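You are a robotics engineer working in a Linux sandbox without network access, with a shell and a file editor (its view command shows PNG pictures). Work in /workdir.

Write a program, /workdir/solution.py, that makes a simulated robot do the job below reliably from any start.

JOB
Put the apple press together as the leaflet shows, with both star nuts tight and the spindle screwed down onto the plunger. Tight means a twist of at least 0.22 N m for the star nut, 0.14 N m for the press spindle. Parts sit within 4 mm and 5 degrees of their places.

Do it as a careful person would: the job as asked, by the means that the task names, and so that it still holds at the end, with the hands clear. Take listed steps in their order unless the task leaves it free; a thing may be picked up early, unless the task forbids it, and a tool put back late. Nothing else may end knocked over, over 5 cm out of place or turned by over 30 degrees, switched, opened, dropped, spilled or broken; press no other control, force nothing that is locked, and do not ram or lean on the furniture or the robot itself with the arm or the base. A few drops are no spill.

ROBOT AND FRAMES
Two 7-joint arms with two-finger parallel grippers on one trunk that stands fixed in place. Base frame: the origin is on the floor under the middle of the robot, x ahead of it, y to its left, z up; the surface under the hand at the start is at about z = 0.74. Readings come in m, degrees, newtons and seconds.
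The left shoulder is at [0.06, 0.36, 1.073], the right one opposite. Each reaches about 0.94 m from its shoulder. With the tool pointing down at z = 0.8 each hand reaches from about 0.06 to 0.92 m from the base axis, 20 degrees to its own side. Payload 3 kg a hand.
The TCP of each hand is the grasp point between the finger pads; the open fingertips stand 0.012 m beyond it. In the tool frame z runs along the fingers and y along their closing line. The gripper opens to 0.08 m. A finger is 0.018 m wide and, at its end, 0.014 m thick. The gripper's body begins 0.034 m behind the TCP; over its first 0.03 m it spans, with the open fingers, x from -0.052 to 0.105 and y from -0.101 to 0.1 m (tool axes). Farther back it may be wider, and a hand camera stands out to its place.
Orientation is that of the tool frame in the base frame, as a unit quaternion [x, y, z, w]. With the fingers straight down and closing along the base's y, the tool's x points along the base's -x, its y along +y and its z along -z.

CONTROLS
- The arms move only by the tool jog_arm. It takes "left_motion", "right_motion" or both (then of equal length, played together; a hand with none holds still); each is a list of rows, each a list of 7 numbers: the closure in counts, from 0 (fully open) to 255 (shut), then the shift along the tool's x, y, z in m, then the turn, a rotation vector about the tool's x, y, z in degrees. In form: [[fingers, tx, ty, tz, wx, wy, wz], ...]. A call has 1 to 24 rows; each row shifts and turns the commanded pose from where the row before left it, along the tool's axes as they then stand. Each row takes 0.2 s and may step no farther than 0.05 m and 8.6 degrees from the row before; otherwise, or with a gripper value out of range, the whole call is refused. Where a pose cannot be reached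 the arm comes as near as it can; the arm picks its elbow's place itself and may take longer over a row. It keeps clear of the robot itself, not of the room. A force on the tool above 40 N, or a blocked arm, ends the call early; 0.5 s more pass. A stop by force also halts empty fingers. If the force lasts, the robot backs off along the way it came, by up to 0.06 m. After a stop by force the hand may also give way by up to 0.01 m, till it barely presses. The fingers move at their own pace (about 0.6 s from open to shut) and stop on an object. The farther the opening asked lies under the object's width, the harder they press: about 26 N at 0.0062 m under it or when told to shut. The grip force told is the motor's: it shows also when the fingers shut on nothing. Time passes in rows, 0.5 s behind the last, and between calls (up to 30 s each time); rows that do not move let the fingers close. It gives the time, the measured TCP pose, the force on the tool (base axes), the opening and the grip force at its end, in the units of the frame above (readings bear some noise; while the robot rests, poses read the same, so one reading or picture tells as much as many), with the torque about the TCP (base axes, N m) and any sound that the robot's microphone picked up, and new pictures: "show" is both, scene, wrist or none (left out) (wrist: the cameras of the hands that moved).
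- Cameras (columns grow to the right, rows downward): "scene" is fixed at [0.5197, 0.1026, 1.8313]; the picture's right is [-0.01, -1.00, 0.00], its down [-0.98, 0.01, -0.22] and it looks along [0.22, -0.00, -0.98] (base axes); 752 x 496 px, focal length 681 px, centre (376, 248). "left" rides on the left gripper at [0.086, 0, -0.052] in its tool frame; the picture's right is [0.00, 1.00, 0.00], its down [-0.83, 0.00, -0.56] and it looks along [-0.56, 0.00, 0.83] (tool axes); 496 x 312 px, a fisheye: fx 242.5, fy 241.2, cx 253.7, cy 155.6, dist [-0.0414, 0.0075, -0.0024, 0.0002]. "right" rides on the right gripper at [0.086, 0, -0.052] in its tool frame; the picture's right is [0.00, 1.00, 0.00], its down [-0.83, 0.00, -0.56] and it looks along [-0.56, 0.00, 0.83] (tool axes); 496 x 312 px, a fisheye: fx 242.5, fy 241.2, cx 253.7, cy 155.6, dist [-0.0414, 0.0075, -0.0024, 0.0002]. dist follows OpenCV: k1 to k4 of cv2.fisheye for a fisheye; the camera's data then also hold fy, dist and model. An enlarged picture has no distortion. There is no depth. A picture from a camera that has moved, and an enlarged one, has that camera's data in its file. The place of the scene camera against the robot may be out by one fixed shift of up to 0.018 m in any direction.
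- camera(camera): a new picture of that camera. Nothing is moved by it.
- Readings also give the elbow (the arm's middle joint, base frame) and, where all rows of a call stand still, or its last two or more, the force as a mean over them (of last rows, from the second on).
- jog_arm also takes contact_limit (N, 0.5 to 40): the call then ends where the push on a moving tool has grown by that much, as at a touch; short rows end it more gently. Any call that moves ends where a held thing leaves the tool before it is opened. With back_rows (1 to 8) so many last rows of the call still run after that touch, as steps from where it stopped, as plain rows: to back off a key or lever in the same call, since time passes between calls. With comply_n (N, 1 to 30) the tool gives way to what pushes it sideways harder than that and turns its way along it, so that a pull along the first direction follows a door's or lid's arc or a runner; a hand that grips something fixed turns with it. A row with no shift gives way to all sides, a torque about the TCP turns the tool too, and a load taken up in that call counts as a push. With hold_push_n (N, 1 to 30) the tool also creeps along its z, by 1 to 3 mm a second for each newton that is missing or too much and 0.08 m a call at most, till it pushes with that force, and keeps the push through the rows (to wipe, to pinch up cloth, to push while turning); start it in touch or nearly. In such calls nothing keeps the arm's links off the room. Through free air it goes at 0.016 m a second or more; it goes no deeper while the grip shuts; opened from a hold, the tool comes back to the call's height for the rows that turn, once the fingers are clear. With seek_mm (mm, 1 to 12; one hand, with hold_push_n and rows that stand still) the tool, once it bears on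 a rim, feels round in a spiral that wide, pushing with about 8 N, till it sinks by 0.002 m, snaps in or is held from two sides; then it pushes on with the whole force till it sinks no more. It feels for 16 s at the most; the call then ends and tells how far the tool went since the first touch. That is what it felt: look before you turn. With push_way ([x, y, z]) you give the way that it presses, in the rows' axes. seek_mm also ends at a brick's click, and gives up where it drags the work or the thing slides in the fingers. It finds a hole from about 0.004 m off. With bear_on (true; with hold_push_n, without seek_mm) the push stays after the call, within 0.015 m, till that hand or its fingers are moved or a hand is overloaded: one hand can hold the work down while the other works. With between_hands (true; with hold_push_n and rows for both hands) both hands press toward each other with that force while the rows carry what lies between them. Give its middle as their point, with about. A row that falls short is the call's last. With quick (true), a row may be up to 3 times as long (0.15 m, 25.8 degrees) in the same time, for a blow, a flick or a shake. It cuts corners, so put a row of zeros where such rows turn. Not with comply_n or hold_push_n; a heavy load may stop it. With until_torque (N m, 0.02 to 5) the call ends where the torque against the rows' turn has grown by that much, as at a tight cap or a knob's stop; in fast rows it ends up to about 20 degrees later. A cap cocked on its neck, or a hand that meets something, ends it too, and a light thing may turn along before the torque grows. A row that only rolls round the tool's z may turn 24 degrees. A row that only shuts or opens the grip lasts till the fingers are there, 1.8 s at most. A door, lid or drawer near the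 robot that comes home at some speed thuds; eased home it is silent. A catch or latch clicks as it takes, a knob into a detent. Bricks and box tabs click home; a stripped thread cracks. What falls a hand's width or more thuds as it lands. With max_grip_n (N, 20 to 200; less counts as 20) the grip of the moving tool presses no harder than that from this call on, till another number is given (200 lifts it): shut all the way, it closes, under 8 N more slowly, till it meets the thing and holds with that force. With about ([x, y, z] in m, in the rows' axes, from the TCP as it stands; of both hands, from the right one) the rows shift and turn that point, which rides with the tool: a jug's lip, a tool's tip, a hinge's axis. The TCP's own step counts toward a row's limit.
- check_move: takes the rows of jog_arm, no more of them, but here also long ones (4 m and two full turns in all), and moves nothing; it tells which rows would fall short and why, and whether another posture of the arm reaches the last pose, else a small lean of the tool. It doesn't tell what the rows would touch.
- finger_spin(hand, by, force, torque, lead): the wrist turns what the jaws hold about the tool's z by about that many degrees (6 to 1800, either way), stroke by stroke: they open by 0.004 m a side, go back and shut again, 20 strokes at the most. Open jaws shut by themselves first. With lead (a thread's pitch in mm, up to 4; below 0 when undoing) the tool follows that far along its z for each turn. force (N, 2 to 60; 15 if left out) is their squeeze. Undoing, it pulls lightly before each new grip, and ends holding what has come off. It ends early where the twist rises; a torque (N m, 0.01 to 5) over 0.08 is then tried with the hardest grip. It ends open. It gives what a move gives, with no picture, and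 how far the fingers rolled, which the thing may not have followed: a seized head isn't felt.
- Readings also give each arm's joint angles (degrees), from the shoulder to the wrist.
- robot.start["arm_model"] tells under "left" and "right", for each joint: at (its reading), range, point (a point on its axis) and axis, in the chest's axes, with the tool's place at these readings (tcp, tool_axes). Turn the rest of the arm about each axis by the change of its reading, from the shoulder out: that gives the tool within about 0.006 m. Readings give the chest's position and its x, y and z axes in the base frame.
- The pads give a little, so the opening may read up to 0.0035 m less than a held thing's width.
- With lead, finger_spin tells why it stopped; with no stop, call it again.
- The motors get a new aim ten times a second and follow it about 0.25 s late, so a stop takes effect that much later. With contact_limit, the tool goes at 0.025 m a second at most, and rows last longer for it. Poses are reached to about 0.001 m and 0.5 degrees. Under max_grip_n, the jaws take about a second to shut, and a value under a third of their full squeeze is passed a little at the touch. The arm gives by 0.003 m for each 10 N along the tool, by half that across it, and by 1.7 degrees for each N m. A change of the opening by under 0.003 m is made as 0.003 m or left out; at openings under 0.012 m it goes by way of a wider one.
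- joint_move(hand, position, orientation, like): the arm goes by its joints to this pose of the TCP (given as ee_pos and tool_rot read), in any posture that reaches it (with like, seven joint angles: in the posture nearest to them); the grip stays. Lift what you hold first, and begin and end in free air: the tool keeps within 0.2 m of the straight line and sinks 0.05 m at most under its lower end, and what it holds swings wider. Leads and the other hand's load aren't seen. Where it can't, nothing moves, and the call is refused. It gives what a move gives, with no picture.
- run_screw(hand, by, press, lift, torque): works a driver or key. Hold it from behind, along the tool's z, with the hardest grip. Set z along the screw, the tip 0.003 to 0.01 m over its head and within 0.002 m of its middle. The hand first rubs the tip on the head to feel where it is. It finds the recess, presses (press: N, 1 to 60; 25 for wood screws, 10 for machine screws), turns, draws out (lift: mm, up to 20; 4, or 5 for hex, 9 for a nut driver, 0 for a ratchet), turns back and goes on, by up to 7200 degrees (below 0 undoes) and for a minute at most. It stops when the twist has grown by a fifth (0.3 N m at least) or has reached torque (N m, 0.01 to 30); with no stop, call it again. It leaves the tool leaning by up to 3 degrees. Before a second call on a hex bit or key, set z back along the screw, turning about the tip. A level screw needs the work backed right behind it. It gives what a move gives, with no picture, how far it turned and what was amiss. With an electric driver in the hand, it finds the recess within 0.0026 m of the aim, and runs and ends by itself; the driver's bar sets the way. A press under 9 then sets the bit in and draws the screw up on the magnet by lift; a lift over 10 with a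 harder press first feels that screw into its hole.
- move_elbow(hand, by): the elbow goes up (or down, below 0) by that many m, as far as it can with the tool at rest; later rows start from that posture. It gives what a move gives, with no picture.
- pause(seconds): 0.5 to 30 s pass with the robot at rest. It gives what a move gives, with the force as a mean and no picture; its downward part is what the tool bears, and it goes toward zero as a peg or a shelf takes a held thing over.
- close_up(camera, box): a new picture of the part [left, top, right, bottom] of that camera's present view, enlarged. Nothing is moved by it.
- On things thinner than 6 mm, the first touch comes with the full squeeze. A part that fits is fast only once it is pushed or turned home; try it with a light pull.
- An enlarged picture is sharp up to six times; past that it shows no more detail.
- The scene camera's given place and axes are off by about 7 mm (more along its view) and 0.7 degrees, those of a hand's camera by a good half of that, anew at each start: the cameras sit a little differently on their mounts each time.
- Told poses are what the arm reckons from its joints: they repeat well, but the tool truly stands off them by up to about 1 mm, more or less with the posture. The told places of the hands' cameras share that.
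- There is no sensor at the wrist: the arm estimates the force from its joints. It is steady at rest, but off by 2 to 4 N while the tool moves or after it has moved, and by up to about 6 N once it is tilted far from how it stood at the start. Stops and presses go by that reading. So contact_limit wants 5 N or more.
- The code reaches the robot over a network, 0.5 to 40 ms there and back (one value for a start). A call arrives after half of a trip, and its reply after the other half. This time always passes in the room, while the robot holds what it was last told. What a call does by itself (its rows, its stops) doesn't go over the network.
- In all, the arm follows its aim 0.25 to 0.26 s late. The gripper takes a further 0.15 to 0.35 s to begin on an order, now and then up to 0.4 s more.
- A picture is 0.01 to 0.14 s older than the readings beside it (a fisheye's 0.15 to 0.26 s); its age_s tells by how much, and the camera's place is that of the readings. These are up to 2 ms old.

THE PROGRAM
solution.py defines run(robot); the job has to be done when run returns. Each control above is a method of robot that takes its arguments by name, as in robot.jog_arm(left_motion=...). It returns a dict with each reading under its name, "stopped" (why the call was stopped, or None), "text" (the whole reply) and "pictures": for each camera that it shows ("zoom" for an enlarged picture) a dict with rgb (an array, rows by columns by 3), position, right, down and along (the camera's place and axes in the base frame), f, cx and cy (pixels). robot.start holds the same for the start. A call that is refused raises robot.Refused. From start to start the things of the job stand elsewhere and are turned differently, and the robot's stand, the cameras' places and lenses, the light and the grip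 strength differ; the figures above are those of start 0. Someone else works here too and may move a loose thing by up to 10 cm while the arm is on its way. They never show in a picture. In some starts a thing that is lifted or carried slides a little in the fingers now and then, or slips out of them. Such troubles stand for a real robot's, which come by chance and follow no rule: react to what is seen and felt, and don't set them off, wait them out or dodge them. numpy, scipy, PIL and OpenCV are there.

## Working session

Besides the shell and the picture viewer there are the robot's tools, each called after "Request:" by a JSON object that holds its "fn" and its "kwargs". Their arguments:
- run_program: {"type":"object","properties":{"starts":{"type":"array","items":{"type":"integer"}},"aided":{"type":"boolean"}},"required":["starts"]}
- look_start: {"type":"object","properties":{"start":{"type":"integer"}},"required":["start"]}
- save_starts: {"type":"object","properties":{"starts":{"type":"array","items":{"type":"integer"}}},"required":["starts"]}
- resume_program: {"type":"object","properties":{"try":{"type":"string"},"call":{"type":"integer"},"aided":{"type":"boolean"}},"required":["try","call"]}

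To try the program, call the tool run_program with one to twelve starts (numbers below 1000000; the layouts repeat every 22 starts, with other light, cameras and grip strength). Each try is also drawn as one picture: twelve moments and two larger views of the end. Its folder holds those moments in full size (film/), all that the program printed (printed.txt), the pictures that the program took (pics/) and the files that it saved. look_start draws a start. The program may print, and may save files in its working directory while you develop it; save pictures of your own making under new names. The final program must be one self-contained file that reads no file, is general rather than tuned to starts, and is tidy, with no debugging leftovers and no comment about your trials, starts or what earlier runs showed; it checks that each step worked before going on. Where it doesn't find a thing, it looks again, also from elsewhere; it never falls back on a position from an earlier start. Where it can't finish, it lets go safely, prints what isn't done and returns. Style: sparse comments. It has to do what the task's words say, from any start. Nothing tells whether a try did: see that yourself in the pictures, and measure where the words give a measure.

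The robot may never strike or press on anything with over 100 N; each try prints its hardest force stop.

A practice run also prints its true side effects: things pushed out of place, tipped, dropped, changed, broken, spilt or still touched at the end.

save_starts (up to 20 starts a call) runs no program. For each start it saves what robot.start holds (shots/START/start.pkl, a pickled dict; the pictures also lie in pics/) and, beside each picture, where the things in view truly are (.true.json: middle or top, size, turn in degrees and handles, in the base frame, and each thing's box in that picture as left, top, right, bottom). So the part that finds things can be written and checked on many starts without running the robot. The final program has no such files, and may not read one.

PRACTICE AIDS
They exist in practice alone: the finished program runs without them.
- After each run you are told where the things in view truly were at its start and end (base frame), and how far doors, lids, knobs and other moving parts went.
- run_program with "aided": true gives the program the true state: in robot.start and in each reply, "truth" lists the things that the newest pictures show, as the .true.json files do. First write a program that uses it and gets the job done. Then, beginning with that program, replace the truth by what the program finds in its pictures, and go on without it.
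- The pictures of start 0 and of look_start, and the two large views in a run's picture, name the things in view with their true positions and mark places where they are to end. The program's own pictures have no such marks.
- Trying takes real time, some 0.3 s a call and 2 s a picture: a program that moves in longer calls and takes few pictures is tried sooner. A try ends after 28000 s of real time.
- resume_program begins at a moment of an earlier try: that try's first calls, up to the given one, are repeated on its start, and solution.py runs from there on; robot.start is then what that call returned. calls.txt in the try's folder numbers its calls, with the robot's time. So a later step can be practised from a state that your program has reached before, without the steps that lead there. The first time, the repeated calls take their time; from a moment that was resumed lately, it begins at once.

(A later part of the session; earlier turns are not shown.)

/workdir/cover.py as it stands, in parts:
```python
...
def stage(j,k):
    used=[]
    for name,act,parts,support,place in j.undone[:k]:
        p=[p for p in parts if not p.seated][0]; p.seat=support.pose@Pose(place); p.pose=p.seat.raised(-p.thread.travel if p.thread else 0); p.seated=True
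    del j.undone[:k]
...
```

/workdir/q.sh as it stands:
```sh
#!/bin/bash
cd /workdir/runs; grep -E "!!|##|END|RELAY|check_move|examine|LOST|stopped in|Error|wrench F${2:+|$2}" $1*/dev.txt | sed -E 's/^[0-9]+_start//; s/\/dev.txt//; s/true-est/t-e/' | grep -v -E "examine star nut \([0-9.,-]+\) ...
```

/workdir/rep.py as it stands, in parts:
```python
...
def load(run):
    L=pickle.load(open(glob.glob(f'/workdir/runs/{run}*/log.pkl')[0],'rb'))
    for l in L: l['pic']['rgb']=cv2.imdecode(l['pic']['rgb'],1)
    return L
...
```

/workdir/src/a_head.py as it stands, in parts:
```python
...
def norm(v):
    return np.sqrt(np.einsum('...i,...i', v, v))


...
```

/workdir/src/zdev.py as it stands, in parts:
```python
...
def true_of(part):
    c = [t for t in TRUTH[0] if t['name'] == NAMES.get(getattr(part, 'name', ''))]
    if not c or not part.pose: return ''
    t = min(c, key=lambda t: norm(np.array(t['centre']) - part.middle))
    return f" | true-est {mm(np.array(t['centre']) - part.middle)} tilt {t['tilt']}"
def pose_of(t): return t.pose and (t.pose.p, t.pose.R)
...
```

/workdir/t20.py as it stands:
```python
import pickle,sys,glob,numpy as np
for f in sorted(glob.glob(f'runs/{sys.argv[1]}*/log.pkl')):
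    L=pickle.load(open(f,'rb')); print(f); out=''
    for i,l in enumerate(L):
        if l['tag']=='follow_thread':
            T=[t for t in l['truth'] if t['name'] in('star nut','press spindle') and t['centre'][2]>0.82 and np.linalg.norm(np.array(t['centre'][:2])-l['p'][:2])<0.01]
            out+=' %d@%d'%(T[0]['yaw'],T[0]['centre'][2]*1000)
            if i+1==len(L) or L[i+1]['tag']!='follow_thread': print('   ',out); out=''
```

Request:
{"fn": "run_program", "kwargs": {"starts": [48,49,50,51,52,53,54,55], "aided": true}}

```text
start 48: the program ran to its end; ended at 1440 s after 727 calls; force stops 0; side effects: none; picture: runs/043_start48/film.png
truly, at the start (base frame, m): juice dish middle [0.64, 0.338, 0.755], turned -87.0 degrees; slatted cage middle [0.816, 0.489, 0.782], turned -121.0 degrees; press plunger middle [0.827, 0.315, 0.798], turned -89.0 degrees; spacer tube middle [0.793, -0.113, 0.851], turned -69.0 degrees; spacer tube middle [0.817, -0.173, 0.851], turned -69.0 degrees; cross beam middle [0.596, -0.08, 0.755], turned -77.0 degrees; star nut middle [0.699, -0.071, 0.751], turned -66.0 degrees; star nut middle [0.686, -0.171, 0.751], turned -88.0 degrees; press spindle middle [0.848, -0.252, 0.792], turned -69.0 degrees; apple press base middle [0.77, 0.11, 0.832], turned -90.0 degrees; peg block middle [0.821, -0.183, 0.78], turned -69.0 degrees
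truly, at the end (base frame, m): juice dish middle [0.77, 0.109, 0.772], turned -127.0 degrees; slatted cage middle [0.77, 0.11, 0.803], turned -137.0 degrees; press plunger middle [0.77, 0.11, 0.824], turned -102.0 degrees; spacer tube middle [0.769, 0.213, 0.823], turned -10.0 degrees; spacer tube middle [0.769, 0.007, 0.823], turned -61.0 degrees; cross beam middle [0.769, 0.109, 0.905], turned -90.0 degrees; star nut middle [0.769, 0.213, 0.923], turned -154.0 degrees; star nut middle [0.77, 0.007, 0.923], turned -86.0 degrees; press spindle middle [0.769, 0.109, 0.93], turned -37.0 degrees
trouble: the plunger is not where it was

start 49: the program ran to its end; ended at 1402 s after 699 calls; force stops 0; side effects: none; picture: runs/043_start49/film.png
truly, at the start (base frame, m): juice dish middle [0.659, 0.337, 0.755], turned -85.0 degrees; slatted cage middle [0.788, 0.511, 0.782], turned -80.0 degrees; press plunger middle [0.853, 0.326, 0.798], turned -107.0 degrees; spacer tube middle [0.804, -0.094, 0.851], turned -84.0 degrees; spacer tube middle [0.811, -0.159, 0.851], turned -84.0 degrees; cross beam middle [0.595, -0.146, 0.755], turned -74.0 degrees; star nut middle [0.699, -0.138, 0.751], turned -119.0 degrees; star nut middle [0.69, -0.204, 0.751], turned -95.0 degrees; press spindle middle [0.82, -0.243, 0.792], turned -84.0 degrees; peg block middle [0.812, -0.169, 0.78], turned -84.0 degrees; apple press base middle [0.77, 0.11, 0.832], turned -90.0 degrees
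truly, at the end (base frame, m): juice dish middle [0.771, 0.109, 0.772], turned -147.0 degrees; slatted cage middle [0.77, 0.11, 0.803], turned -105.0 degrees; press plunger middle [0.769, 0.11, 0.824], turned -122.0 degrees; spacer tube middle [0.77, 0.213, 0.823], turned -32.0 degrees; spacer tube middle [0.768, 0.007, 0.823], turned -76.0 degrees; cross beam middle [0.769, 0.109, 0.905], turned -91.0 degrees; star nut middle [0.77, 0.213, 0.923], turned -132.0 degrees; star nut middle [0.769, 0.007, 0.923], turned -101.0 degrees; press spindle middle [0.769, 0.109, 0.93], turned -78.0 degrees

start 50: the program ran to its end; ended at 1564 s after 769 calls; force stops 0; side effects: none; picture: runs/043_start50/film.png
truly, at the start (base frame, m): juice dish middle [0.66, 0.35, 0.755], turned -90.0 degrees; slatted cage middle [0.807, 0.542, 0.782], turned -63.0 degrees; press plunger middle [0.836, 0.385, 0.798], turned -81.0 degrees; spacer tube middle [0.87, -0.159, 0.851], turned -115.0 degrees; spacer tube middle [0.843, -0.218, 0.851], turned -115.0 degrees; cross beam middle [0.609, -0.125, 0.755], turned -107.0 degrees; star nut middle [0.788, -0.072, 0.751], turned -128.0 degrees; star nut middle [0.719, -0.126, 0.751], turned -97.0 degrees; press spindle middle [0.807, -0.295, 0.792], turned -115.0 degrees; apple press base middle [0.77, 0.11, 0.832], turned -90.0 degrees
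truly, at the end (base frame, m): juice dish middle [0.77, 0.11, 0.772], turned -147.0 degrees; slatted cage middle [0.77, 0.109, 0.803], turned -82.0 degrees; press plunger middle [0.769, 0.109, 0.824], turned -97.0 degrees; spacer tube middle [0.769, 0.008, 0.823], turned -105.0 degrees; spacer tube middle [0.771, 0.213, 0.823], turned -118.0 degrees; cross beam middle [0.77, 0.11, 0.905], turned -90.0 degrees; star nut middle [0.77, 0.007, 0.923], turned 170.0 degrees; star nut middle [0.77, 0.213, 0.923], turned -131.0 degrees; press spindle middle [0.77, 0.11, 0.93], turned -90.0 degrees
trouble: the cage is not where it was

start 51: the program ran to its end; ended at 1421 s after 689 calls; force stops 0; side effects: none; picture: runs/043_start51/film.png
truly, at the start (base frame, m): juice dish middle [0.639, 0.339, 0.755], turned -89.0 degrees; slatted cage middle [0.662, 0.52, 0.782], turned -60.0 degrees; press plunger middle [0.824, 0.354, 0.798], turned -76.0 degrees; spacer tube middle [0.884, -0.126, 0.851], turned -125.0 degrees; spacer tube middle [0.846, -0.178, 0.851], turned -125.0 degrees; cross beam middle [0.616, -0.148, 0.755], turned -84.0 degrees; star nut middle [0.691, -0.093, 0.751], turned -69.0 degrees; star nut middle [0.704, -0.166, 0.751], turned -81.0 degrees; press spindle middle [0.797, -0.248, 0.792], turned -125.0 degrees; apple press base middle [0.77, 0.11, 0.832], turned -90.0 degrees; peg block middle [0.841, -0.187, 0.78], turned -125.0 degrees
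truly, at the end (base frame, m): juice dish middle [0.769, 0.11, 0.772], turned -133.0 degrees; slatted cage middle [0.77, 0.11, 0.803], turned -91.0 degrees; press plunger middle [0.769, 0.11, 0.824], turned -62.0 degrees; spacer tube middle [0.768, 0.007, 0.823], turned -105.0 degrees; spacer tube middle [0.77, 0.213, 0.823], turned -64.0 degrees; cross beam middle [0.769, 0.109, 0.905], turned -90.0 degrees; star nut middle [0.769, 0.213, 0.923], turned -92.0 degrees; star nut middle [0.769, 0.007, 0.923], turned -79.0 degrees; press spindle middle [0.769, 0.109, 0.93], turned -101.0 degrees

start 52: the program ran to its end; ended at 1463 s after 703 calls; force stops 0; side effects: none; picture: runs/043_start52/film.png
truly, at the start (base frame, m): juice dish middle [0.629, 0.343, 0.755], turned -87.0 degrees; slatted cage middle [0.764, 0.522, 0.782], turned -81.0 degrees; press plunger middle [0.82, 0.377, 0.798], turned -91.0 degrees; spacer tube middle [0.797, -0.15, 0.851], turned -86.0 degrees; spacer tube middle [0.802, -0.214, 0.851], turned -86.0 degrees; cross beam middle [0.638, -0.209, 0.755], turned -84.0 degrees; star nut middle [0.722, -0.112, 0.751], turned -102.0 degrees; star nut middle [0.709, -0.209, 0.751], turned -82.0 degrees; press spindle middle [0.809, -0.299, 0.792], turned -86.0 degrees; apple press base middle [0.77, 0.11, 0.832], turned -90.0 degrees; peg block middle [0.803, -0.224, 0.78], turned -86.0 degrees
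truly, at the end (base frame, m): juice dish middle [0.769, 0.111, 0.772], turned -130.0 degrees; slatted cage middle [0.769, 0.11, 0.803], turned -105.0 degrees; press plunger middle [0.77, 0.111, 0.824], turned -106.0 degrees; spacer tube middle [0.769, 0.213, 0.823], turned -30.0 degrees; spacer tube middle [0.77, 0.008, 0.823], turned -84.0 degrees; cross beam middle [0.77, 0.109, 0.905], turned -90.0 degrees; star nut middle [0.77, 0.213, 0.923], turned -157.0 degrees; star nut middle [0.769, 0.007, 0.923], turned -100.0 degrees; press spindle middle [0.77, 0.109, 0.93], turned -34.0 degrees

start 53: the program ran to its end; ended at 1485 s after 727 calls; force stops 0; side effects: none; picture: runs/043_start53/film.png
truly, at the start (base frame, m): juice dish middle [0.636, 0.333, 0.755], turned -91.0 degrees; slatted cage middle [0.71, 0.534, 0.782], turned -117.0 degrees; press plunger middle [0.794, 0.366, 0.798], turned -74.0 degrees; spacer tube middle [0.822, -0.078, 0.851], turned -82.0 degrees; spacer tube middle [0.831, -0.143, 0.851], turned -82.0 degrees; cross beam middle [0.58, -0.144, 0.755], turned -99.0 degrees; star nut middle [0.672, -0.073, 0.751], turned -98.0 degrees; star nut middle [0.667, -0.243, 0.751], turned -96.0 degrees; press spindle middle [0.843, -0.227, 0.792], turned -82.0 degrees; peg block middle [0.832, -0.152, 0.78], turned -82.0 degrees; apple press base middle [0.77, 0.11, 0.832], turned -90.0 degrees
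truly, at the end (base frame, m): juice dish middle [0.769, 0.11, 0.772], turned -136.0 degrees; slatted cage middle [0.77, 0.11, 0.803], turned -150.0 degrees; press plunger middle [0.77, 0.11, 0.824], turned -118.0 degrees; spacer tube middle [0.77, 0.212, 0.823], turned -47.0 degrees; spacer tube middle [0.77, 0.008, 0.823], turned -76.0 degrees; cross beam middle [0.77, 0.11, 0.905], turned -90.0 degrees; star nut middle [0.77, 0.213, 0.923], turned -94.0 degrees; star nut middle [0.77, 0.007, 0.923], turned -123.0 degrees; press spindle middle [0.77, 0.11, 0.93], turned -73.0 degrees
trouble: the plunger is not where it was

start 54: the program ran to its end; ended at 1595 s after 810 calls; force stops 0; side effects: none; picture: runs/043_start54/film.png
truly, at the start (base frame, m): juice dish middle [0.63, 0.382, 0.755], turned -89.0 degrees; slatted cage middle [0.798, 0.523, 0.782], turned -108.0 degrees; press plunger middle [0.783, 0.341, 0.798], turned -111.0 degrees; spacer tube middle [0.784, -0.079, 0.851], turned -90.0 degrees; spacer tube middle [0.785, -0.144, 0.851], turned -90.0 degrees; cross beam middle [0.621, -0.215, 0.755], turned -97.0 degrees; star nut middle [0.703, -0.083, 0.751], turned -96.0 degrees; star nut middle [0.7, -0.234, 0.751], turned -96.0 degrees; press spindle middle [0.786, -0.229, 0.792], turned -90.0 degrees; peg block middle [0.785, -0.154, 0.78], turned -90.0 degrees
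truly, at the end (base frame, m): juice dish middle [0.77, 0.11, 0.772], turned -147.0 degrees; slatted cage middle [0.77, 0.11, 0.803], turned -136.0 degrees; press plunger middle [0.768, 0.109, 0.824], turned -96.0 degrees; spacer tube middle [0.77, 0.213, 0.823], turned -29.0 degrees; spacer tube middle [0.769, 0.006, 0.823], turned -90.0 degrees; cross beam middle [0.769, 0.11, 0.905], turned -90.0 degrees; star nut middle [0.769, 0.213, 0.923], turned -137.0 degrees; star nut middle [0.769, 0.007, 0.923], turned -91.0 degrees; press spindle middle [0.769, 0.11, 0.93], turned -102.0 degrees
trouble: the spindle slipped out of the right hand

start 55: the program ran to its end; ended at 1584 s after 802 calls; force stops 0; side effects: none; picture: runs/043_start55/film.png
truly, at the start (base frame, m): juice dish middle [0.66, 0.345, 0.755], turned -91.0 degrees; slatted cage middle [0.685, 0.524, 0.782], turned -64.0 degrees; press plunger middle [0.807, 0.384, 0.798], turned -89.0 degrees; spacer tube middle [0.802, -0.084, 0.851], turned -86.0 degrees; spacer tube middle [0.807, -0.149, 0.851], turned -86.0 degrees; cross beam middle [0.59, -0.186, 0.755], turned -103.0 degrees; star nut middle [0.679, -0.15, 0.751], turned -129.0 degrees; star nut middle [0.688, -0.237, 0.751], turned -68.0 degrees; press spindle middle [0.813, -0.234, 0.792], turned -86.0 degrees; peg block middle [0.808, -0.159, 0.78], turned -86.0 degrees; apple press base middle [0.77, 0.11, 0.832], turned -90.0 degrees
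truly, at the end (base frame, m): juice dish middle [0.771, 0.11, 0.772], turned -146.0 degrees; slatted cage middle [0.77, 0.11, 0.803], turned -92.0 degrees; press plunger middle [0.77, 0.111, 0.824], turned -75.0 degrees; spacer tube middle [0.77, 0.213, 0.823], turned -30.0 degrees; spacer tube middle [0.77, 0.007, 0.823], turned -90.0 degrees; cross beam middle [0.77, 0.11, 0.905], turned -90.0 degrees; star nut middle [0.77, 0.213, 0.923], turned -159.0 degrees; star nut middle [0.77, 0.007, 0.923], turned -78.0 degrees; press spindle middle [0.77, 0.11, 0.93], turned -81.0 degrees
trouble: the spacer tube has slid to the fingertips
trouble: the cross beam has slid to the fingertips
```

```bash
cd /workdir && sed -i 's/p.seat=support.pose@Pose(place);/p.support,p.place=support,place;/' cover.py && ./q.sh 043 && python3 t20.py 043 | grep -v runs | tr '\n' '|' ; echo; grep -h -E "finger_spin" runs/043*/dev.txt | grep stopped | sed -E 's/.*rolled: ([0-9.]+).*stopped: (.{12}).*/\1 \2/' | tr '\n' ';'
```

```text
48: 192 !! spot_check: the plunger is not where it was q [0.11] call 201 view 42
48: 198 follow_base ## base moved by 0.6,-1.0,-0.2 yaw -0.5 q0.63 [0s c212 v46]
48: 207 examine plunger (843.5,393.9,740.0) lean0.0 | t-e -1.5,0.1,1.5 tilt 0  [7s c222 v48]
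48: 360 follow_base ## base moved by -0.9,0.3,-0.2 yaw 0.6 q0.68 [0s c450 v100]
48: 853 END undone [] calls 727 views 150 robot time 1439.9
49: 646 follow_base ## base moved by -1.0,-1.1,-0.1 yaw -0.3 q0.74 [0s c610 v129]
49: 803 END undone [] calls 699 views 144 robot time 1401.9
50: 109 examine star nut None  [6s c88 v19]
50: 135 examine star nut (718.8,-126.2,740.0) lean0.0 | t-e 0.2,0.2,0.2 tilt 0  [6s c130 v33]
50: 179 !! spot_check: the cage is not where it was q [0.23] call 198 view 45
50: 193 examine cage (826.6,602.9,740.0) lean0.0 | t-e -1.6,1.1,-0.0 tilt 0  [6s c219 v51]
50: 888 END undone [] calls 769 views 164 robot time 1564.2
51: 832 END undone [] calls 689 views 143 robot time 1420.6
52: 845 END undone [] calls 703 views 147 robot time 1462.7
53: 190 !! spot_check: the plunger is not where it was q [0.07] call 204 view 42
53: 208 examine plunger (876.5,373.0,740.0) lean0.0 | t-e -1.5,-0.9,1.5 tilt 0  [7s c229 v48]
53: 894 END undone [] calls 727 views 151 robot time 1484.9
54: 693 follow_base ## base moved by -1.8,-0.7,-0.1 yaw -0.1 q0.77 [0s c628 v129]
54: 703    call 646 jog_arm ['stopped in row 4 (right hand): the held thing left the tool; the commanded pose is now the measured one']
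54: 703 !! travel: the spindle slipped out of the right hand q [] call 647 view 132
54: 715 examine spindle (792.3,-365.3,835.8) lean179.1 | t-e 1.1,-0.3,-0.1 tilt 180  [7s c669 v138]
54: 724 choose spindle right grasp14 cost 3.41 pick(792.5,-365.4,817.8) lean36@-40 camdir-40 place(633.5,-139.2,785.9) lean40@-13 camdir-165 RELAY lean107  [9s c674 v138]
54: 754 examine spindle (603.2,-139.9,744.7) lean74.2 | t-e 0.9,0.0,0.2 tilt 74  [7s c722 v147]
54: 901 END undone [] calls 810 views 161 robot time 1595.2
55: 278 !! pick: the spacer tube has slid to the fingertips q [0.21, 0.46, 0.26, 0.27, 0.26, 0.51] call 326 view 68
55: 291 examine spacer tube (806.6,-149.8,784.5) lean0.1 | t-e 0.3,-0.3,-0.0 tilt 0  [7s c347 v74]
55: 358 !! pick: the cross beam has slid to the fingertips q [0.83, 0.29, 0.55, 0.81, 0.22, 0.28] call 445 view 93
55: 369 examine cross beam (589.8,-185.4,740.2) lean0.4 | t-e 0.3,0.4,-0.0 tilt 0  [5s c466 v99]
55: 902 END undone [] calls 802 views 165 robot time 1583.7
     -135@929 -136@926 -137@923 -152@923 -154@923|     -61@929 -61@926 -63@923 -76@923 -86@923|     -39@937 -40@934 -35@930 -37@930|     -106@929 -106@926 -106@923 -120@923 -132@923|     -75@929 -75@926 -72@923 -86@923 -101@923|     -80@937 -80@934 -80@930 -80@930 -78@930|     -91@929 -91@926 -91@923 -107@923 -131@923|     -150@929 -150@926 -152@923 -166@923 169@923|     -94@937 -95@934 -89@930 -90@930|     -60@929 -60@926 -61@923 -77@923 -92@923|     -46@929 -48@926 -48@923 -59@923 -79@923|     -105@937 -106@934 -100@930 -101@930|     -119@929 -119@926 -118@923 -134@923 -157@923|     -60@929 -60@926 -61@923 -78@923 -100@923|     -36@937 -36@934 -36@930 -36@930 -34@930|     -60@929 -61@926 -61@923 -78@923 -94@923|     -90@929 -90@926 -92@923 -104@923 -123@923|     -75@937 -75@934 -75@930 -74@930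 -73@930|     -106@929 -105@926 -104@923 -118@923 -137@923|     -60@929 -61@926 -62@923 -74@923 -91@923|     -105@937 -105@934 -104@930 -102@930|     -105@929 -105@926 -105@923 -139@923 -159@923|     -45@929 -44@926 -43@923 -62@923 -78@923|     -79@937 -80@934 -80@930 -82@930 -81@930|
11.0 the twist at;1.0 the twist at;2.0 the twist at;2.0 the twist at;700.0 the twist at;0.0 the twist at;12.0 the twist at;0.0 the twist at;11.0 the twist at;1.0 the twist at;2.0 the twist at;1.0 the twist at;2.0 the twist at;1.0 the twist at;1.0 the twist at;1.0 the twist at;701.0 the twist at;1.0 the twist at;11.0 the twist at;1.0 the twist at;12.0 the twist at;1.0 the twist at;693.0 the twist at;1.0 the twist at;22.0 the twist at;1.0 the twist at;11.0 the twist at;0.0 the twist at;1.0 the twist at;1.0 the twist at;11.0 the twist at;1.0 the twist at;2.0 the twist at;1.0 the twist at;1.0 the twist at;1.0 the twist at;11.0 the twist at;0.0 the twist at;2.0 the twist at;0.0 the twist at;692.0 the twist at;1.0 the twist at;35.0 the twist at;21.0 the twist at;27.0 the twist at;0.0 the twist at;1.0 the twist at;1.0 the twist at;
```

```bash
cd /workdir && grep -v -E "off aim|best_fit|watch" runs/043_start54/dev.txt | grep -B4 -A22 "slipped" | sed -E 's/true-est/t-e/; s/lean/l/g; s/camdir/c/g' | cut -c1-190;  grep -v -E "off aim|best_fit|watch" runs/043_start55/dev.txt | grep -B4 -A7 "fingertips" | sed -E 's/true-est/t-e/; s/lean/l/g; s/camdir/c/g' | cut -c1-190
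```

```text
 698 spot_check spindle (783.5,-229.5,742.5) l1.8 | t-e 1.0,0.0,1.8 tilt 0 off 1.4 q0.74 [1s c639 v131]
 701 measure spindle (783.3,-230.6,831.8) l2.2 | t-e 1.2,0.6,1.5 tilt 0 slid 0.4 shifts 0.0,0.0,0.0 q0.58 [0s c644 v132]
 701 pick w 52.4 J [-6.0, 35.0, 17.0, 103.0, -5.0, 18.0, -12.0]  [7s c644 v132]
 703    call 646 jog_arm ['stopped in row 4 (right hand): the held thing left the tool; the commanded pose is now the measured one']
 703 !! travel: the spindle slipped out of the right hand q [] call 647 view 132
 715 examine spindle (792.3,-365.3,835.8) l179.1 | t-e 1.1,-0.3,-0.1 tilt 180  [7s c669 v138]
 715 find spindle (792.3,-365.3,835.8) l179.1 | t-e 1.1,-0.3,-0.1 tilt 180  [8s c669 v138]
 724 choose spindle right grasp14 cost 3.41 pick(792.5,-365.4,817.8) l36@-40 c-40 place(633.5,-139.2,785.9) l40@-13 c-165 RELAY l107  [9s c674 v138]
 727 spot_check spindle (794.3,-366.9,835.8) l178.9 | t-e 0.3,0.1,-0.1 tilt 180 off 0.9 q0.72 [1s c679 v139]
 729 spot_check spindle (794.7,-367.2,835.8) l178.8 | t-e -0.1,0.4,-0.2 tilt 180 off 0.5 q0.77 [1s c683 v140]
 731 measure spindle (795.6,-368.0,867.1) l178.2 | t-e -1.3,0.2,-1.4 tilt 180 slid 1.8 shifts 0.0,0.0,0.0 q0.72 [0s c688 v141]
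 731 pick w 13.3 J [-2.0, 42.0, 3.0, 96.0, -64.0, 26.0, -85.0]  [7s c688 v141]
 738 lower at -0.5,-0.9,-6.9 stopped False F [-1.8, -2.7, 4.1] J [25, 37, -4, 115, -106, 20, 114] b-20  [3s c694 v141]
 754 examine spindle (603.2,-139.9,744.7) l74.2 | t-e 0.9,0.0,0.2 tilt 74  [7s c722 v147]
 754 find spindle (603.2,-139.9,744.7) l74.2 | t-e 0.9,0.0,0.2 tilt 74  [9s c722 v147]
 757 choose spindle right grasp8 cost 2.32 pick(686.9,-138.3,768.5) l16@-179 c-179 place(768.2,109.9,980.6) l58@30 c-150  [2s c725 v147]
 759 spot_check spindle (603.3,-138.3,744.6) l73.8 | t-e 0.9,-0.8,0.1 tilt 74 off 0.8 q0.46 [1s c731 v148]
 761 spot_check spindle (602.5,-139.2,744.8) l74.3 | t-e 1.6,-0.4,0.2 tilt 74 off 0.9 q0.55 [1s c735 v149]
 765 measure spindle (601.8,-138.8,775.4) l75.0 | t-e 2.1,-0.5,-0.8 tilt 74 slid 0.5 shifts 0.0,0.0,0.0 q0.53,0.45,0.50,0.39,0.45,0.47,0.44 [0s c740 v150]
 765 pick w 51.3 J [14.0, 50.0, 6.0, 82.0, 0.0, 64.0, 17.0]  [8s c740 v150]
 773 measure spindle (771.5,110.6,947.8) l1.2 | t-e 0.5,-0.5,0.5 tilt 1 slid 0.8 shifts -1.4,-0.1,-0.4 -0.5,0.4,-0.3 q0.57 [0s c749 v152]
 782 lower at 0.2,-0.1,-1.1 stopped False F [-1.6, -1.2, 5.8] J [40, 49, -11, 84, -11, -11, 20] b-11  [5s c760 v152]
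 785 inspect spindle (767.2,109.1,892.4) l0.7 | t-e 1.2,0.8,0.9 tilt 0 off -0.9,-0.6,-1.1 q0.71 [0s c765 v154]
 785 install spindle  [82s c765 v154]
 789 spot_check spindle (767.4,109.5,892.7) l0.9 | t-e 0.8,0.7,0.6 tilt 0 off 1.0 q0.73 [1s c773 v155]
 791 spot_check spindle (767.7,109.5,892.2) l0.9 | t-e 0.5,0.6,1.1 tilt 0 off 0.5 q0.69 [1s c777 v156]
 817    call 778 finger_spin ['fingers rolled: 720.0']
 269 spot_check spacer tube (806.3,-149.5,784.7) l0.1 | t-e 0.6,0.4,-0.2 tilt 0 off 1.2 q0.56 [1s c313 v66]
 271 spot_check spacer tube (806.9,-149.3,784.7) l0.2 | t-e -0.2,0.2,-0.2 tilt 0 off 0.8 q0.61 [1s c317 v67]
 274 measure spacer tube (794.5,-153.2,813.4) l12.4 | t-e -0.1,0.1,-0.4 tilt 0 slid 25.2 shifts 0.0,0.0,0.0 q0.28,0.21,0.46,0.26,0.27,0.26,0.51 [0s c322 v68]
 278 let_go (780.4,-157.9,954.2) l33@19 c-161  [4s c326 v68]
 278 !! pick: the spacer tube has slid to the fingertips q [0.21, 0.46, 0.26, 0.27, 0.26, 0.51] call 326 view 68
 291 examine spacer tube (806.6,-149.8,784.5) l0.1 | t-e 0.3,-0.3,-0.0 tilt 0  [7s c347 v74]
 291 find spacer tube (806.6,-149.8,784.5) l0.1 | t-e 0.3,-0.3,-0.0 tilt 0  [7s c347 v74]
 296 choose spacer tube right grasp6 cost 0.97 pick(806.7,-149.7,890.5) l10@30 c-150 place(769.8,7.8,898.9) l10@30 c-150  [5s c350 v74]
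 298 spot_check spacer tube (807.2,-149.7,784.5) l0.2 | t-e -0.1,-0.1,-0.0 tilt 0 off 0.4 q0.55 [1s c354 v75]
 300 spot_check spacer tube (807.3,-149.7,784.4) l0.2 | t-e -0.5,-0.4,0.1 tilt 0 off 0.6 q0.54 [1s c358 v76]
 303 measure spacer tube (807.7,-149.4,833.4) l0.5 | t-e -0.0,0.5,1.1 tilt 0 slid 0.4 shifts 0.0,0.0,0.0 q0.64 [0s c364 v77]
 303 pick w 20.2 J [13.0, 44.0, 3.0, 75.0, 0.0, 51.0, -15.0]  [7s c364 v77]
--
 350 spot_check cross beam (589.0,-185.8,739.2) l0.0 | t-e 1.0,-0.2,1.0 tilt 0 off 1.5 q0.87 [1s c431 v91]
 351 spot_check cross beam (589.1,-186.4,739.0) l0.1 | t-e 0.9,0.5,1.1 tilt 0 off 0.6 q0.85 [1s c435 v92]
 355 measure cross beam (588.5,-185.2,745.3) l0.2 | t-e 1.5,0.1,0.8 tilt 1 slid 23.2 shifts 0.0,0.0,0.0 q0.12,0.83,0.29,0.55,0.81,0.22,0.28 [1s c441 v93]
 358 let_go (589.0,-186.5,823.7) l0@38 c76  [3s c445 v93]
 358 !! pick: the cross beam has slid to the fingertips q [0.83, 0.29, 0.55, 0.81, 0.22, 0.28] call 445 view 93
 369 examine cross beam (589.8,-185.4,740.2) l0.4 | t-e 0.3,0.4,-0.0 tilt 0  [5s c466 v99]
 369 find cross beam (589.8,-185.4,740.2) l0.4 | t-e 0.3,0.4,-0.0 tilt 0  [6s c466 v99]
 372 choose cross beam left grasp0 cost 0.00 pick(589.7,-185.4,754.7) l0@-17 c76 place(769.7,110.3,904.3) l0@-60 c90  [3s c473 v99]
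 375 spot_check cross beam (589.0,-185.0,739.1) l0.4 | t-e 1.2,-0.1,1.0 tilt 0 off 1.4 q0.88 [1s c478 v100]
 377 spot_check cross beam (588.7,-185.7,739.0) l0.4 | t-e 1.4,0.7,1.2 tilt 0 off 0.8 q0.81 [1s c482 v101]
 380 measure cross beam (588.0,-185.0,769.0) l0.7 | t-e 1.2,-0.0,1.2 tilt 1 slid 0.7 shifts 0.0,0.0,0.0 q0.85 [0s c487 v102]
 380 pick w 36.0 J [36.0, 61.0, 14.0, 67.0, -16.0, 53.0, -50.0]  [8s c487 v102]
```

```bash
cd /workdir && grep -h -E "finger_spin|wrench|follow_thread" runs/043_start48/dev.txt | sed -E 's/true-est/t-e/; s/lean/l/' | cut -c1-160 | head -24;  grep -h -E "finger_spin|wrench" runs/043_start55/dev.txt | cut -c1-160 | head -8; grep -h -E "^ *[0-9]+ (pick) " runs/043_start48/dev.txt runs/043_start55/dev.txt | cut -c1-30 | tr '\n' ' '; python3 - <<'EOF'
import pickle,glob
for s in (48,55):
    L=pickle.load(open(f'/workdir/runs/043_start{s}/log.pkl','rb'))
    for i,l in enumerate(L):
        if l['tag'] in('inspect','follow_thread','insert','spot_check'):
            T=[t for t in l['truth'] if t['name']=='star nut' and t['centre'][2]>0.9 and t['centre'][1]>0.2]
            if T: print(i,l['tag'][:4],T[0]['yaw'],T[0]['centre'][2],end='; ')
    print()
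EOF
```

```text
 421    call 500 finger_spin ['fingers rolled: 720.0']
 422 follow_thread star nut (769.6,211.4,916.9) l0.0 | t-e 0.4,1.6,1.3 tilt 0 tool 769.9,212.7,931.7 shift -0.5,-0.5,-0.3 q0.67,0.66,0.67 [1s c502 v110]
 450    call 504 finger_spin ['fingers rolled: 720.0']
 451 follow_thread star nut (769.6,211.4,914.0) l0.0 | t-e 0.4,1.6,1.2 tilt 0 tool 769.6,212.9,928.3 shift -0.3,-0.6,-0.4 q0.68,0.67,0.66 [1s c506 v111]
 487    call 508 finger_spin ['fingers rolled: 720.0']
 488 follow_thread star nut (769.6,211.4,911.1) l0.0 | t-e -0.6,1.6,1.1 tilt 0 tool 769.5,212.8,925.4 shift -0.4,-0.6,-0.4 q0.68,0.67,0.65 [1s c510 v112]
 497    call 512 finger_spin ['fingers rolled: 11.0', 'stopped: the twist at the wrist rose to the torque asked for']
 498 follow_thread star nut (769.6,211.4,911.0) l0.0 | t-e -0.6,1.6,1.2 tilt 0 tool 769.9,211.8,926.6 shift -0.4,-0.5,-0.2 q0.63,0.62,0.61 [1s c514 v113]
 503 wrench [(' nut', '769.0,213.0', -157.0), ('base', '770.0,110.0', -90.0)]  [4s c519 v113]
 507 wrench [(' nut', '769.0,213.0', -158.0), ('base', '770.0,110.0', -90.0)]  [4s c523 v113]
 511 wrench [(' nut', '769.0,213.0', -159.0), ('base', '770.0,110.0', -90.0)]  [4s c527 v113]
 518    call 528 finger_spin ['fingers rolled: 1.0', 'stopped: the twist at the wrist rose to the torque asked for']
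 519 follow_thread star nut (769.6,211.4,911.0) l0.0 | t-e -0.6,1.6,1.2 tilt 0 tool 769.3,211.3,926.1 shift -0.1,-0.6,-0.2 q0.63,0.63,0.63 [1s c530 v114]
 586    call 594 finger_spin ['fingers rolled: 720.0']
 587 follow_thread star nut (769.7,6.4,917.4) l0.0 | t-e 0.3,0.6,0.8 tilt 0 tool 769.7,7.0,932.1 shift -0.3,-0.2,-0.2 q0.69,0.69,0.69 [1s c596 v128]
 620    call 598 finger_spin ['fingers rolled: 720.0']
 621 follow_thread star nut (769.7,6.4,914.3) l0.0 | t-e 0.3,0.6,0.9 tilt 0 tool 769.6,6.7,929.8 shift -0.1,-0.3,-0.2 q0.65,0.64,0.64 [1s c600 v129]
 660    call 602 finger_spin ['fingers rolled: 720.0']
 661 follow_thread star nut (769.7,6.4,911.2) l0.0 | t-e 0.3,0.6,1.0 tilt 0 tool 769.5,7.2,926.9 shift -0.3,-0.5,-0.1 q0.66,0.66,0.65 [1s c604 v130]
 671    call 606 finger_spin ['fingers rolled: 2.0', 'stopped: the twist at the wrist rose to the torque asked for']
 672 follow_thread star nut (769.7,6.4,911.3) l0.0 | t-e 0.3,0.6,0.9 tilt 0 tool 769.7,6.2,926.0 shift -0.0,-0.5,-0.3 q0.72,0.71,0.72 [1s c608 v131]
 677 wrench [(' nut', '770.0,7.0', -81.0), ('base', '769.0,110.0', -90.0)]  [5s c613 v131]
 682 wrench [(' nut', '770.0,7.0', -85.0), ('base', '769.0,110.0', -90.0)]  [5s c617 v131]
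 686 wrench [(' nut', '770.0,7.0', -86.0), ('base', '769.0,110.0', -90.0)]  [4s c621 v131]
 466    call 579 finger_spin ['fingers rolled: 720.0']
 498    call 583 finger_spin ['fingers rolled: 720.0']
 535    call 587 finger_spin ['fingers rolled: 720.0']
 548    call 591 finger_spin ['fingers rolled: 35.0', 'stopped: the twist at the wrist rose to the torque asked for']
 554 wrench [(' nut', '770.0,213.0', -152.0), ('base', '770.0,110.0', -90.0)]  [5s c598 v127]
 558 wrench [(' nut', '770.0,213.0', -159.0), ('base', '770.0,110.0', -90.0)]  [4s c602 v127]
 562 wrench [(' nut', '770.0,213.0', -159.0), ('base', '770.0,110.0', -90.0)]  [4s c606 v127]
 569    call 607 finger_spin ['fingers rolled: 21.0', 'stopped: the twist at the wrist rose to the torque asked for']
 123 pick w 3.8 J [43.0, 68.0,  157 pick w 8.9 J [-8.0, 48.0,  216 pick w 33.6 J [-2.0, 60.0  253 pick w 20.2 J [29.0, 57.0  295 pick w 20.9 J [14.0, 38.0  329 pick w 36.0 J [25.0, 50.0  369 pick w 35.8 J [25.0, 64.0  533 pick w 34.6 J [13.0, 39.0  709 pick w 52.6 J [2.0, 43.0,  115 pick w 2.9 J [18.0, 30.0,  149 pick w 8.6 J [-20.0, 31.0  187 pick w 33.5 J [-8.0, 51.0  235 pick w 20.9 J [23.0, 56.0  303 pick w 20.2 J [13.0, 44.0  380 pick w 36.0 J [36.0, 61.0  417 pick w 35.6 J [32.0, 62.0  584 pick w 35.6 J [7.0, 38.0,  760 pick w 52.2 J [-3.0, 39.0 104 inse -135.0 0.962; 105 inse -135.0 0.962; 106 inse -135.0 0.932; 107 inse -135.0 0.932; 108 spot -135.0 0.932; 109 spot -135.0 0.932; 110 foll -135.0 0.929; 111 foll -136.0 0.926; 112 foll -137.0 0.923; 113 foll -152.0 0.923; 114 foll -154.0 0.923; 119 spot -154.0 0.923; 120 spot -154.0 0.923; 122 inse -154.0 0.923; 123 inse -154.0 0.923; 124 inse -154.0 0.923; 125 inse -154.0 0.923; 126 spot -154.0 0.923; 127 spot -154.0 0.923; 128 foll -154.0 0.923; 129 foll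 -154.0 0.923; 130 foll -154.0 0.923; 131 foll -154.0 0.923; 132 foll -154.0 0.923; 137 spot -154.0 0.923; 138 spot -154.0 0.923; 140 inse -154.0 0.923; 141 inse -154.0 0.923; 142 inse -154.0 0.923; 143 inse -154.0 0.923; 144 spot -154.0 0.923; 145 spot -154.0 0.923; 146 foll -154.0 0.923; 147 foll -154.0 0.923; 148 foll -154.0 0.923; 149 foll -154.0 0.923; 
118 inse -106.0 0.962; 119 inse -106.0 0.962; 120 inse -106.0 0.932; 121 inse -106.0 0.932; 122 spot -106.0 0.932; 123 spot -106.0 0.932; 124 foll -105.0 0.929; 125 foll -105.0 0.926; 126 foll -105.0 0.923; 127 foll -139.0 0.923; 128 foll -159.0 0.923; 133 spot -159.0 0.923; 134 spot -159.0 0.923; 136 inse -159.0 0.923; 137 inse -159.0 0.923; 138 inse -159.0 0.923; 139 inse -159.0 0.923; 140 spot -159.0 0.923; 141 spot -159.0 0.923; 142 foll -159.0 0.923; 143 foll -159.0 0.923; 144 foll -159.0 0.923; 145 foll -159.0 0.923; 146 foll -159.0 0.923; 151 spot -159.0 0.923; 152 spot -159.0 0.923; 154 inse -159.0 0.923; 155 inse -159.0 0.923; 156 inse -159.0 0.923; 157 inse -159.0 0.923; 158 spot -159.0 0.923; 159 spot -159.0 0.923; 160 foll -159.0 0.923; 161 foll -159.0 0.923; 162 foll -159.0 0.923; 163 foll -159.0 0.923; 164 foll -159.0 0.923; 
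```

```bash
cd /workdir && cat > t31.py <<'EOF'
import pickle,sys,glob,numpy as np
for f in sorted(glob.glob(f'runs/{sys.argv[1]}*/log.pkl')):
    L=pickle.load(open(f,'rb')); out=''
    for i,l in enumerate(L[:-1]):
        if l['tag']=='follow_thread':
            T=[t for t in l['truth'] if t['name'] in('star nut','press spindle') and t['centre'][2]>0.82 and np.linalg.norm(np.array(t['centre'][:2])-l['p'][:2])<0.01]
            P=[(n,p) for n,p in L[i+1]['things'] if n in('star nut','spindle') and p and np.linalg.norm(p[0][:2]-l['p'][:2])<0.01]
            if T and P:
                per=60 if P[0][0]=='star nut' else 72
                y=np.degrees(np.arctan2(P[0][1][1][1,0],P[0][1][1][0,0]))
                out+=' %.0f'%((y-T[0]['yaw']+per/4)%per-per/4)
                if L[i+1]['tag']!='follow_thread': out+=' |'
    print(f[5:17],out)
EOF
python3 t31.py 043; python3 t31.py 040
```

```text
043_start48/  30 30 30 31 32 | 30 29 30 29 30 | -17 -17 -18
043_start49/  30 30 30 30 30 | 29 29 30 30 30 | -18 -18 54 53
043_start50/  31 31 31 32 31 | 30 29 31 30 30 | -18 54 54
043_start51/  30 29 30 29 30 | 30 30 31 30 30 | 54 -18 -18
043_start52/  29 30 29 30 32 | 30 30 30 30 29 | -18 -17 -18 -17
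043_start53/  28 31 30 29 29 | 30 30 31 30 31 | -18 54 -18 -18
043_start54/  30 30 30 32 30 | 30 29 29 30 30 | -17 54 -17
043_start55/  30 30 30 30 30 | 30 31 30 31 31 | 53 -18 -18 54
040_start40/  30 31 30 30 30 31 | 31 31 31 32 31 | -18 -17 -17
040_start41/  29 30 30 30 | 30 30 29 31 | -18 54
040_start42/  30 30 30 30 | 31 31 30 30 | -17 -17
040_start43/  30 30 30 31 | 31 31 31 31 | -18 -18
040_start44/  31 31 30 31 | 31 30 31 30 | -18 -17
040_start45/  31 31
040_start46/  31 31 32 31 | 30 30 31 31 | -17 -17 -17
040_start47/  31 30 31 31 | 28 29 29 30 | 53 -18 -17
```

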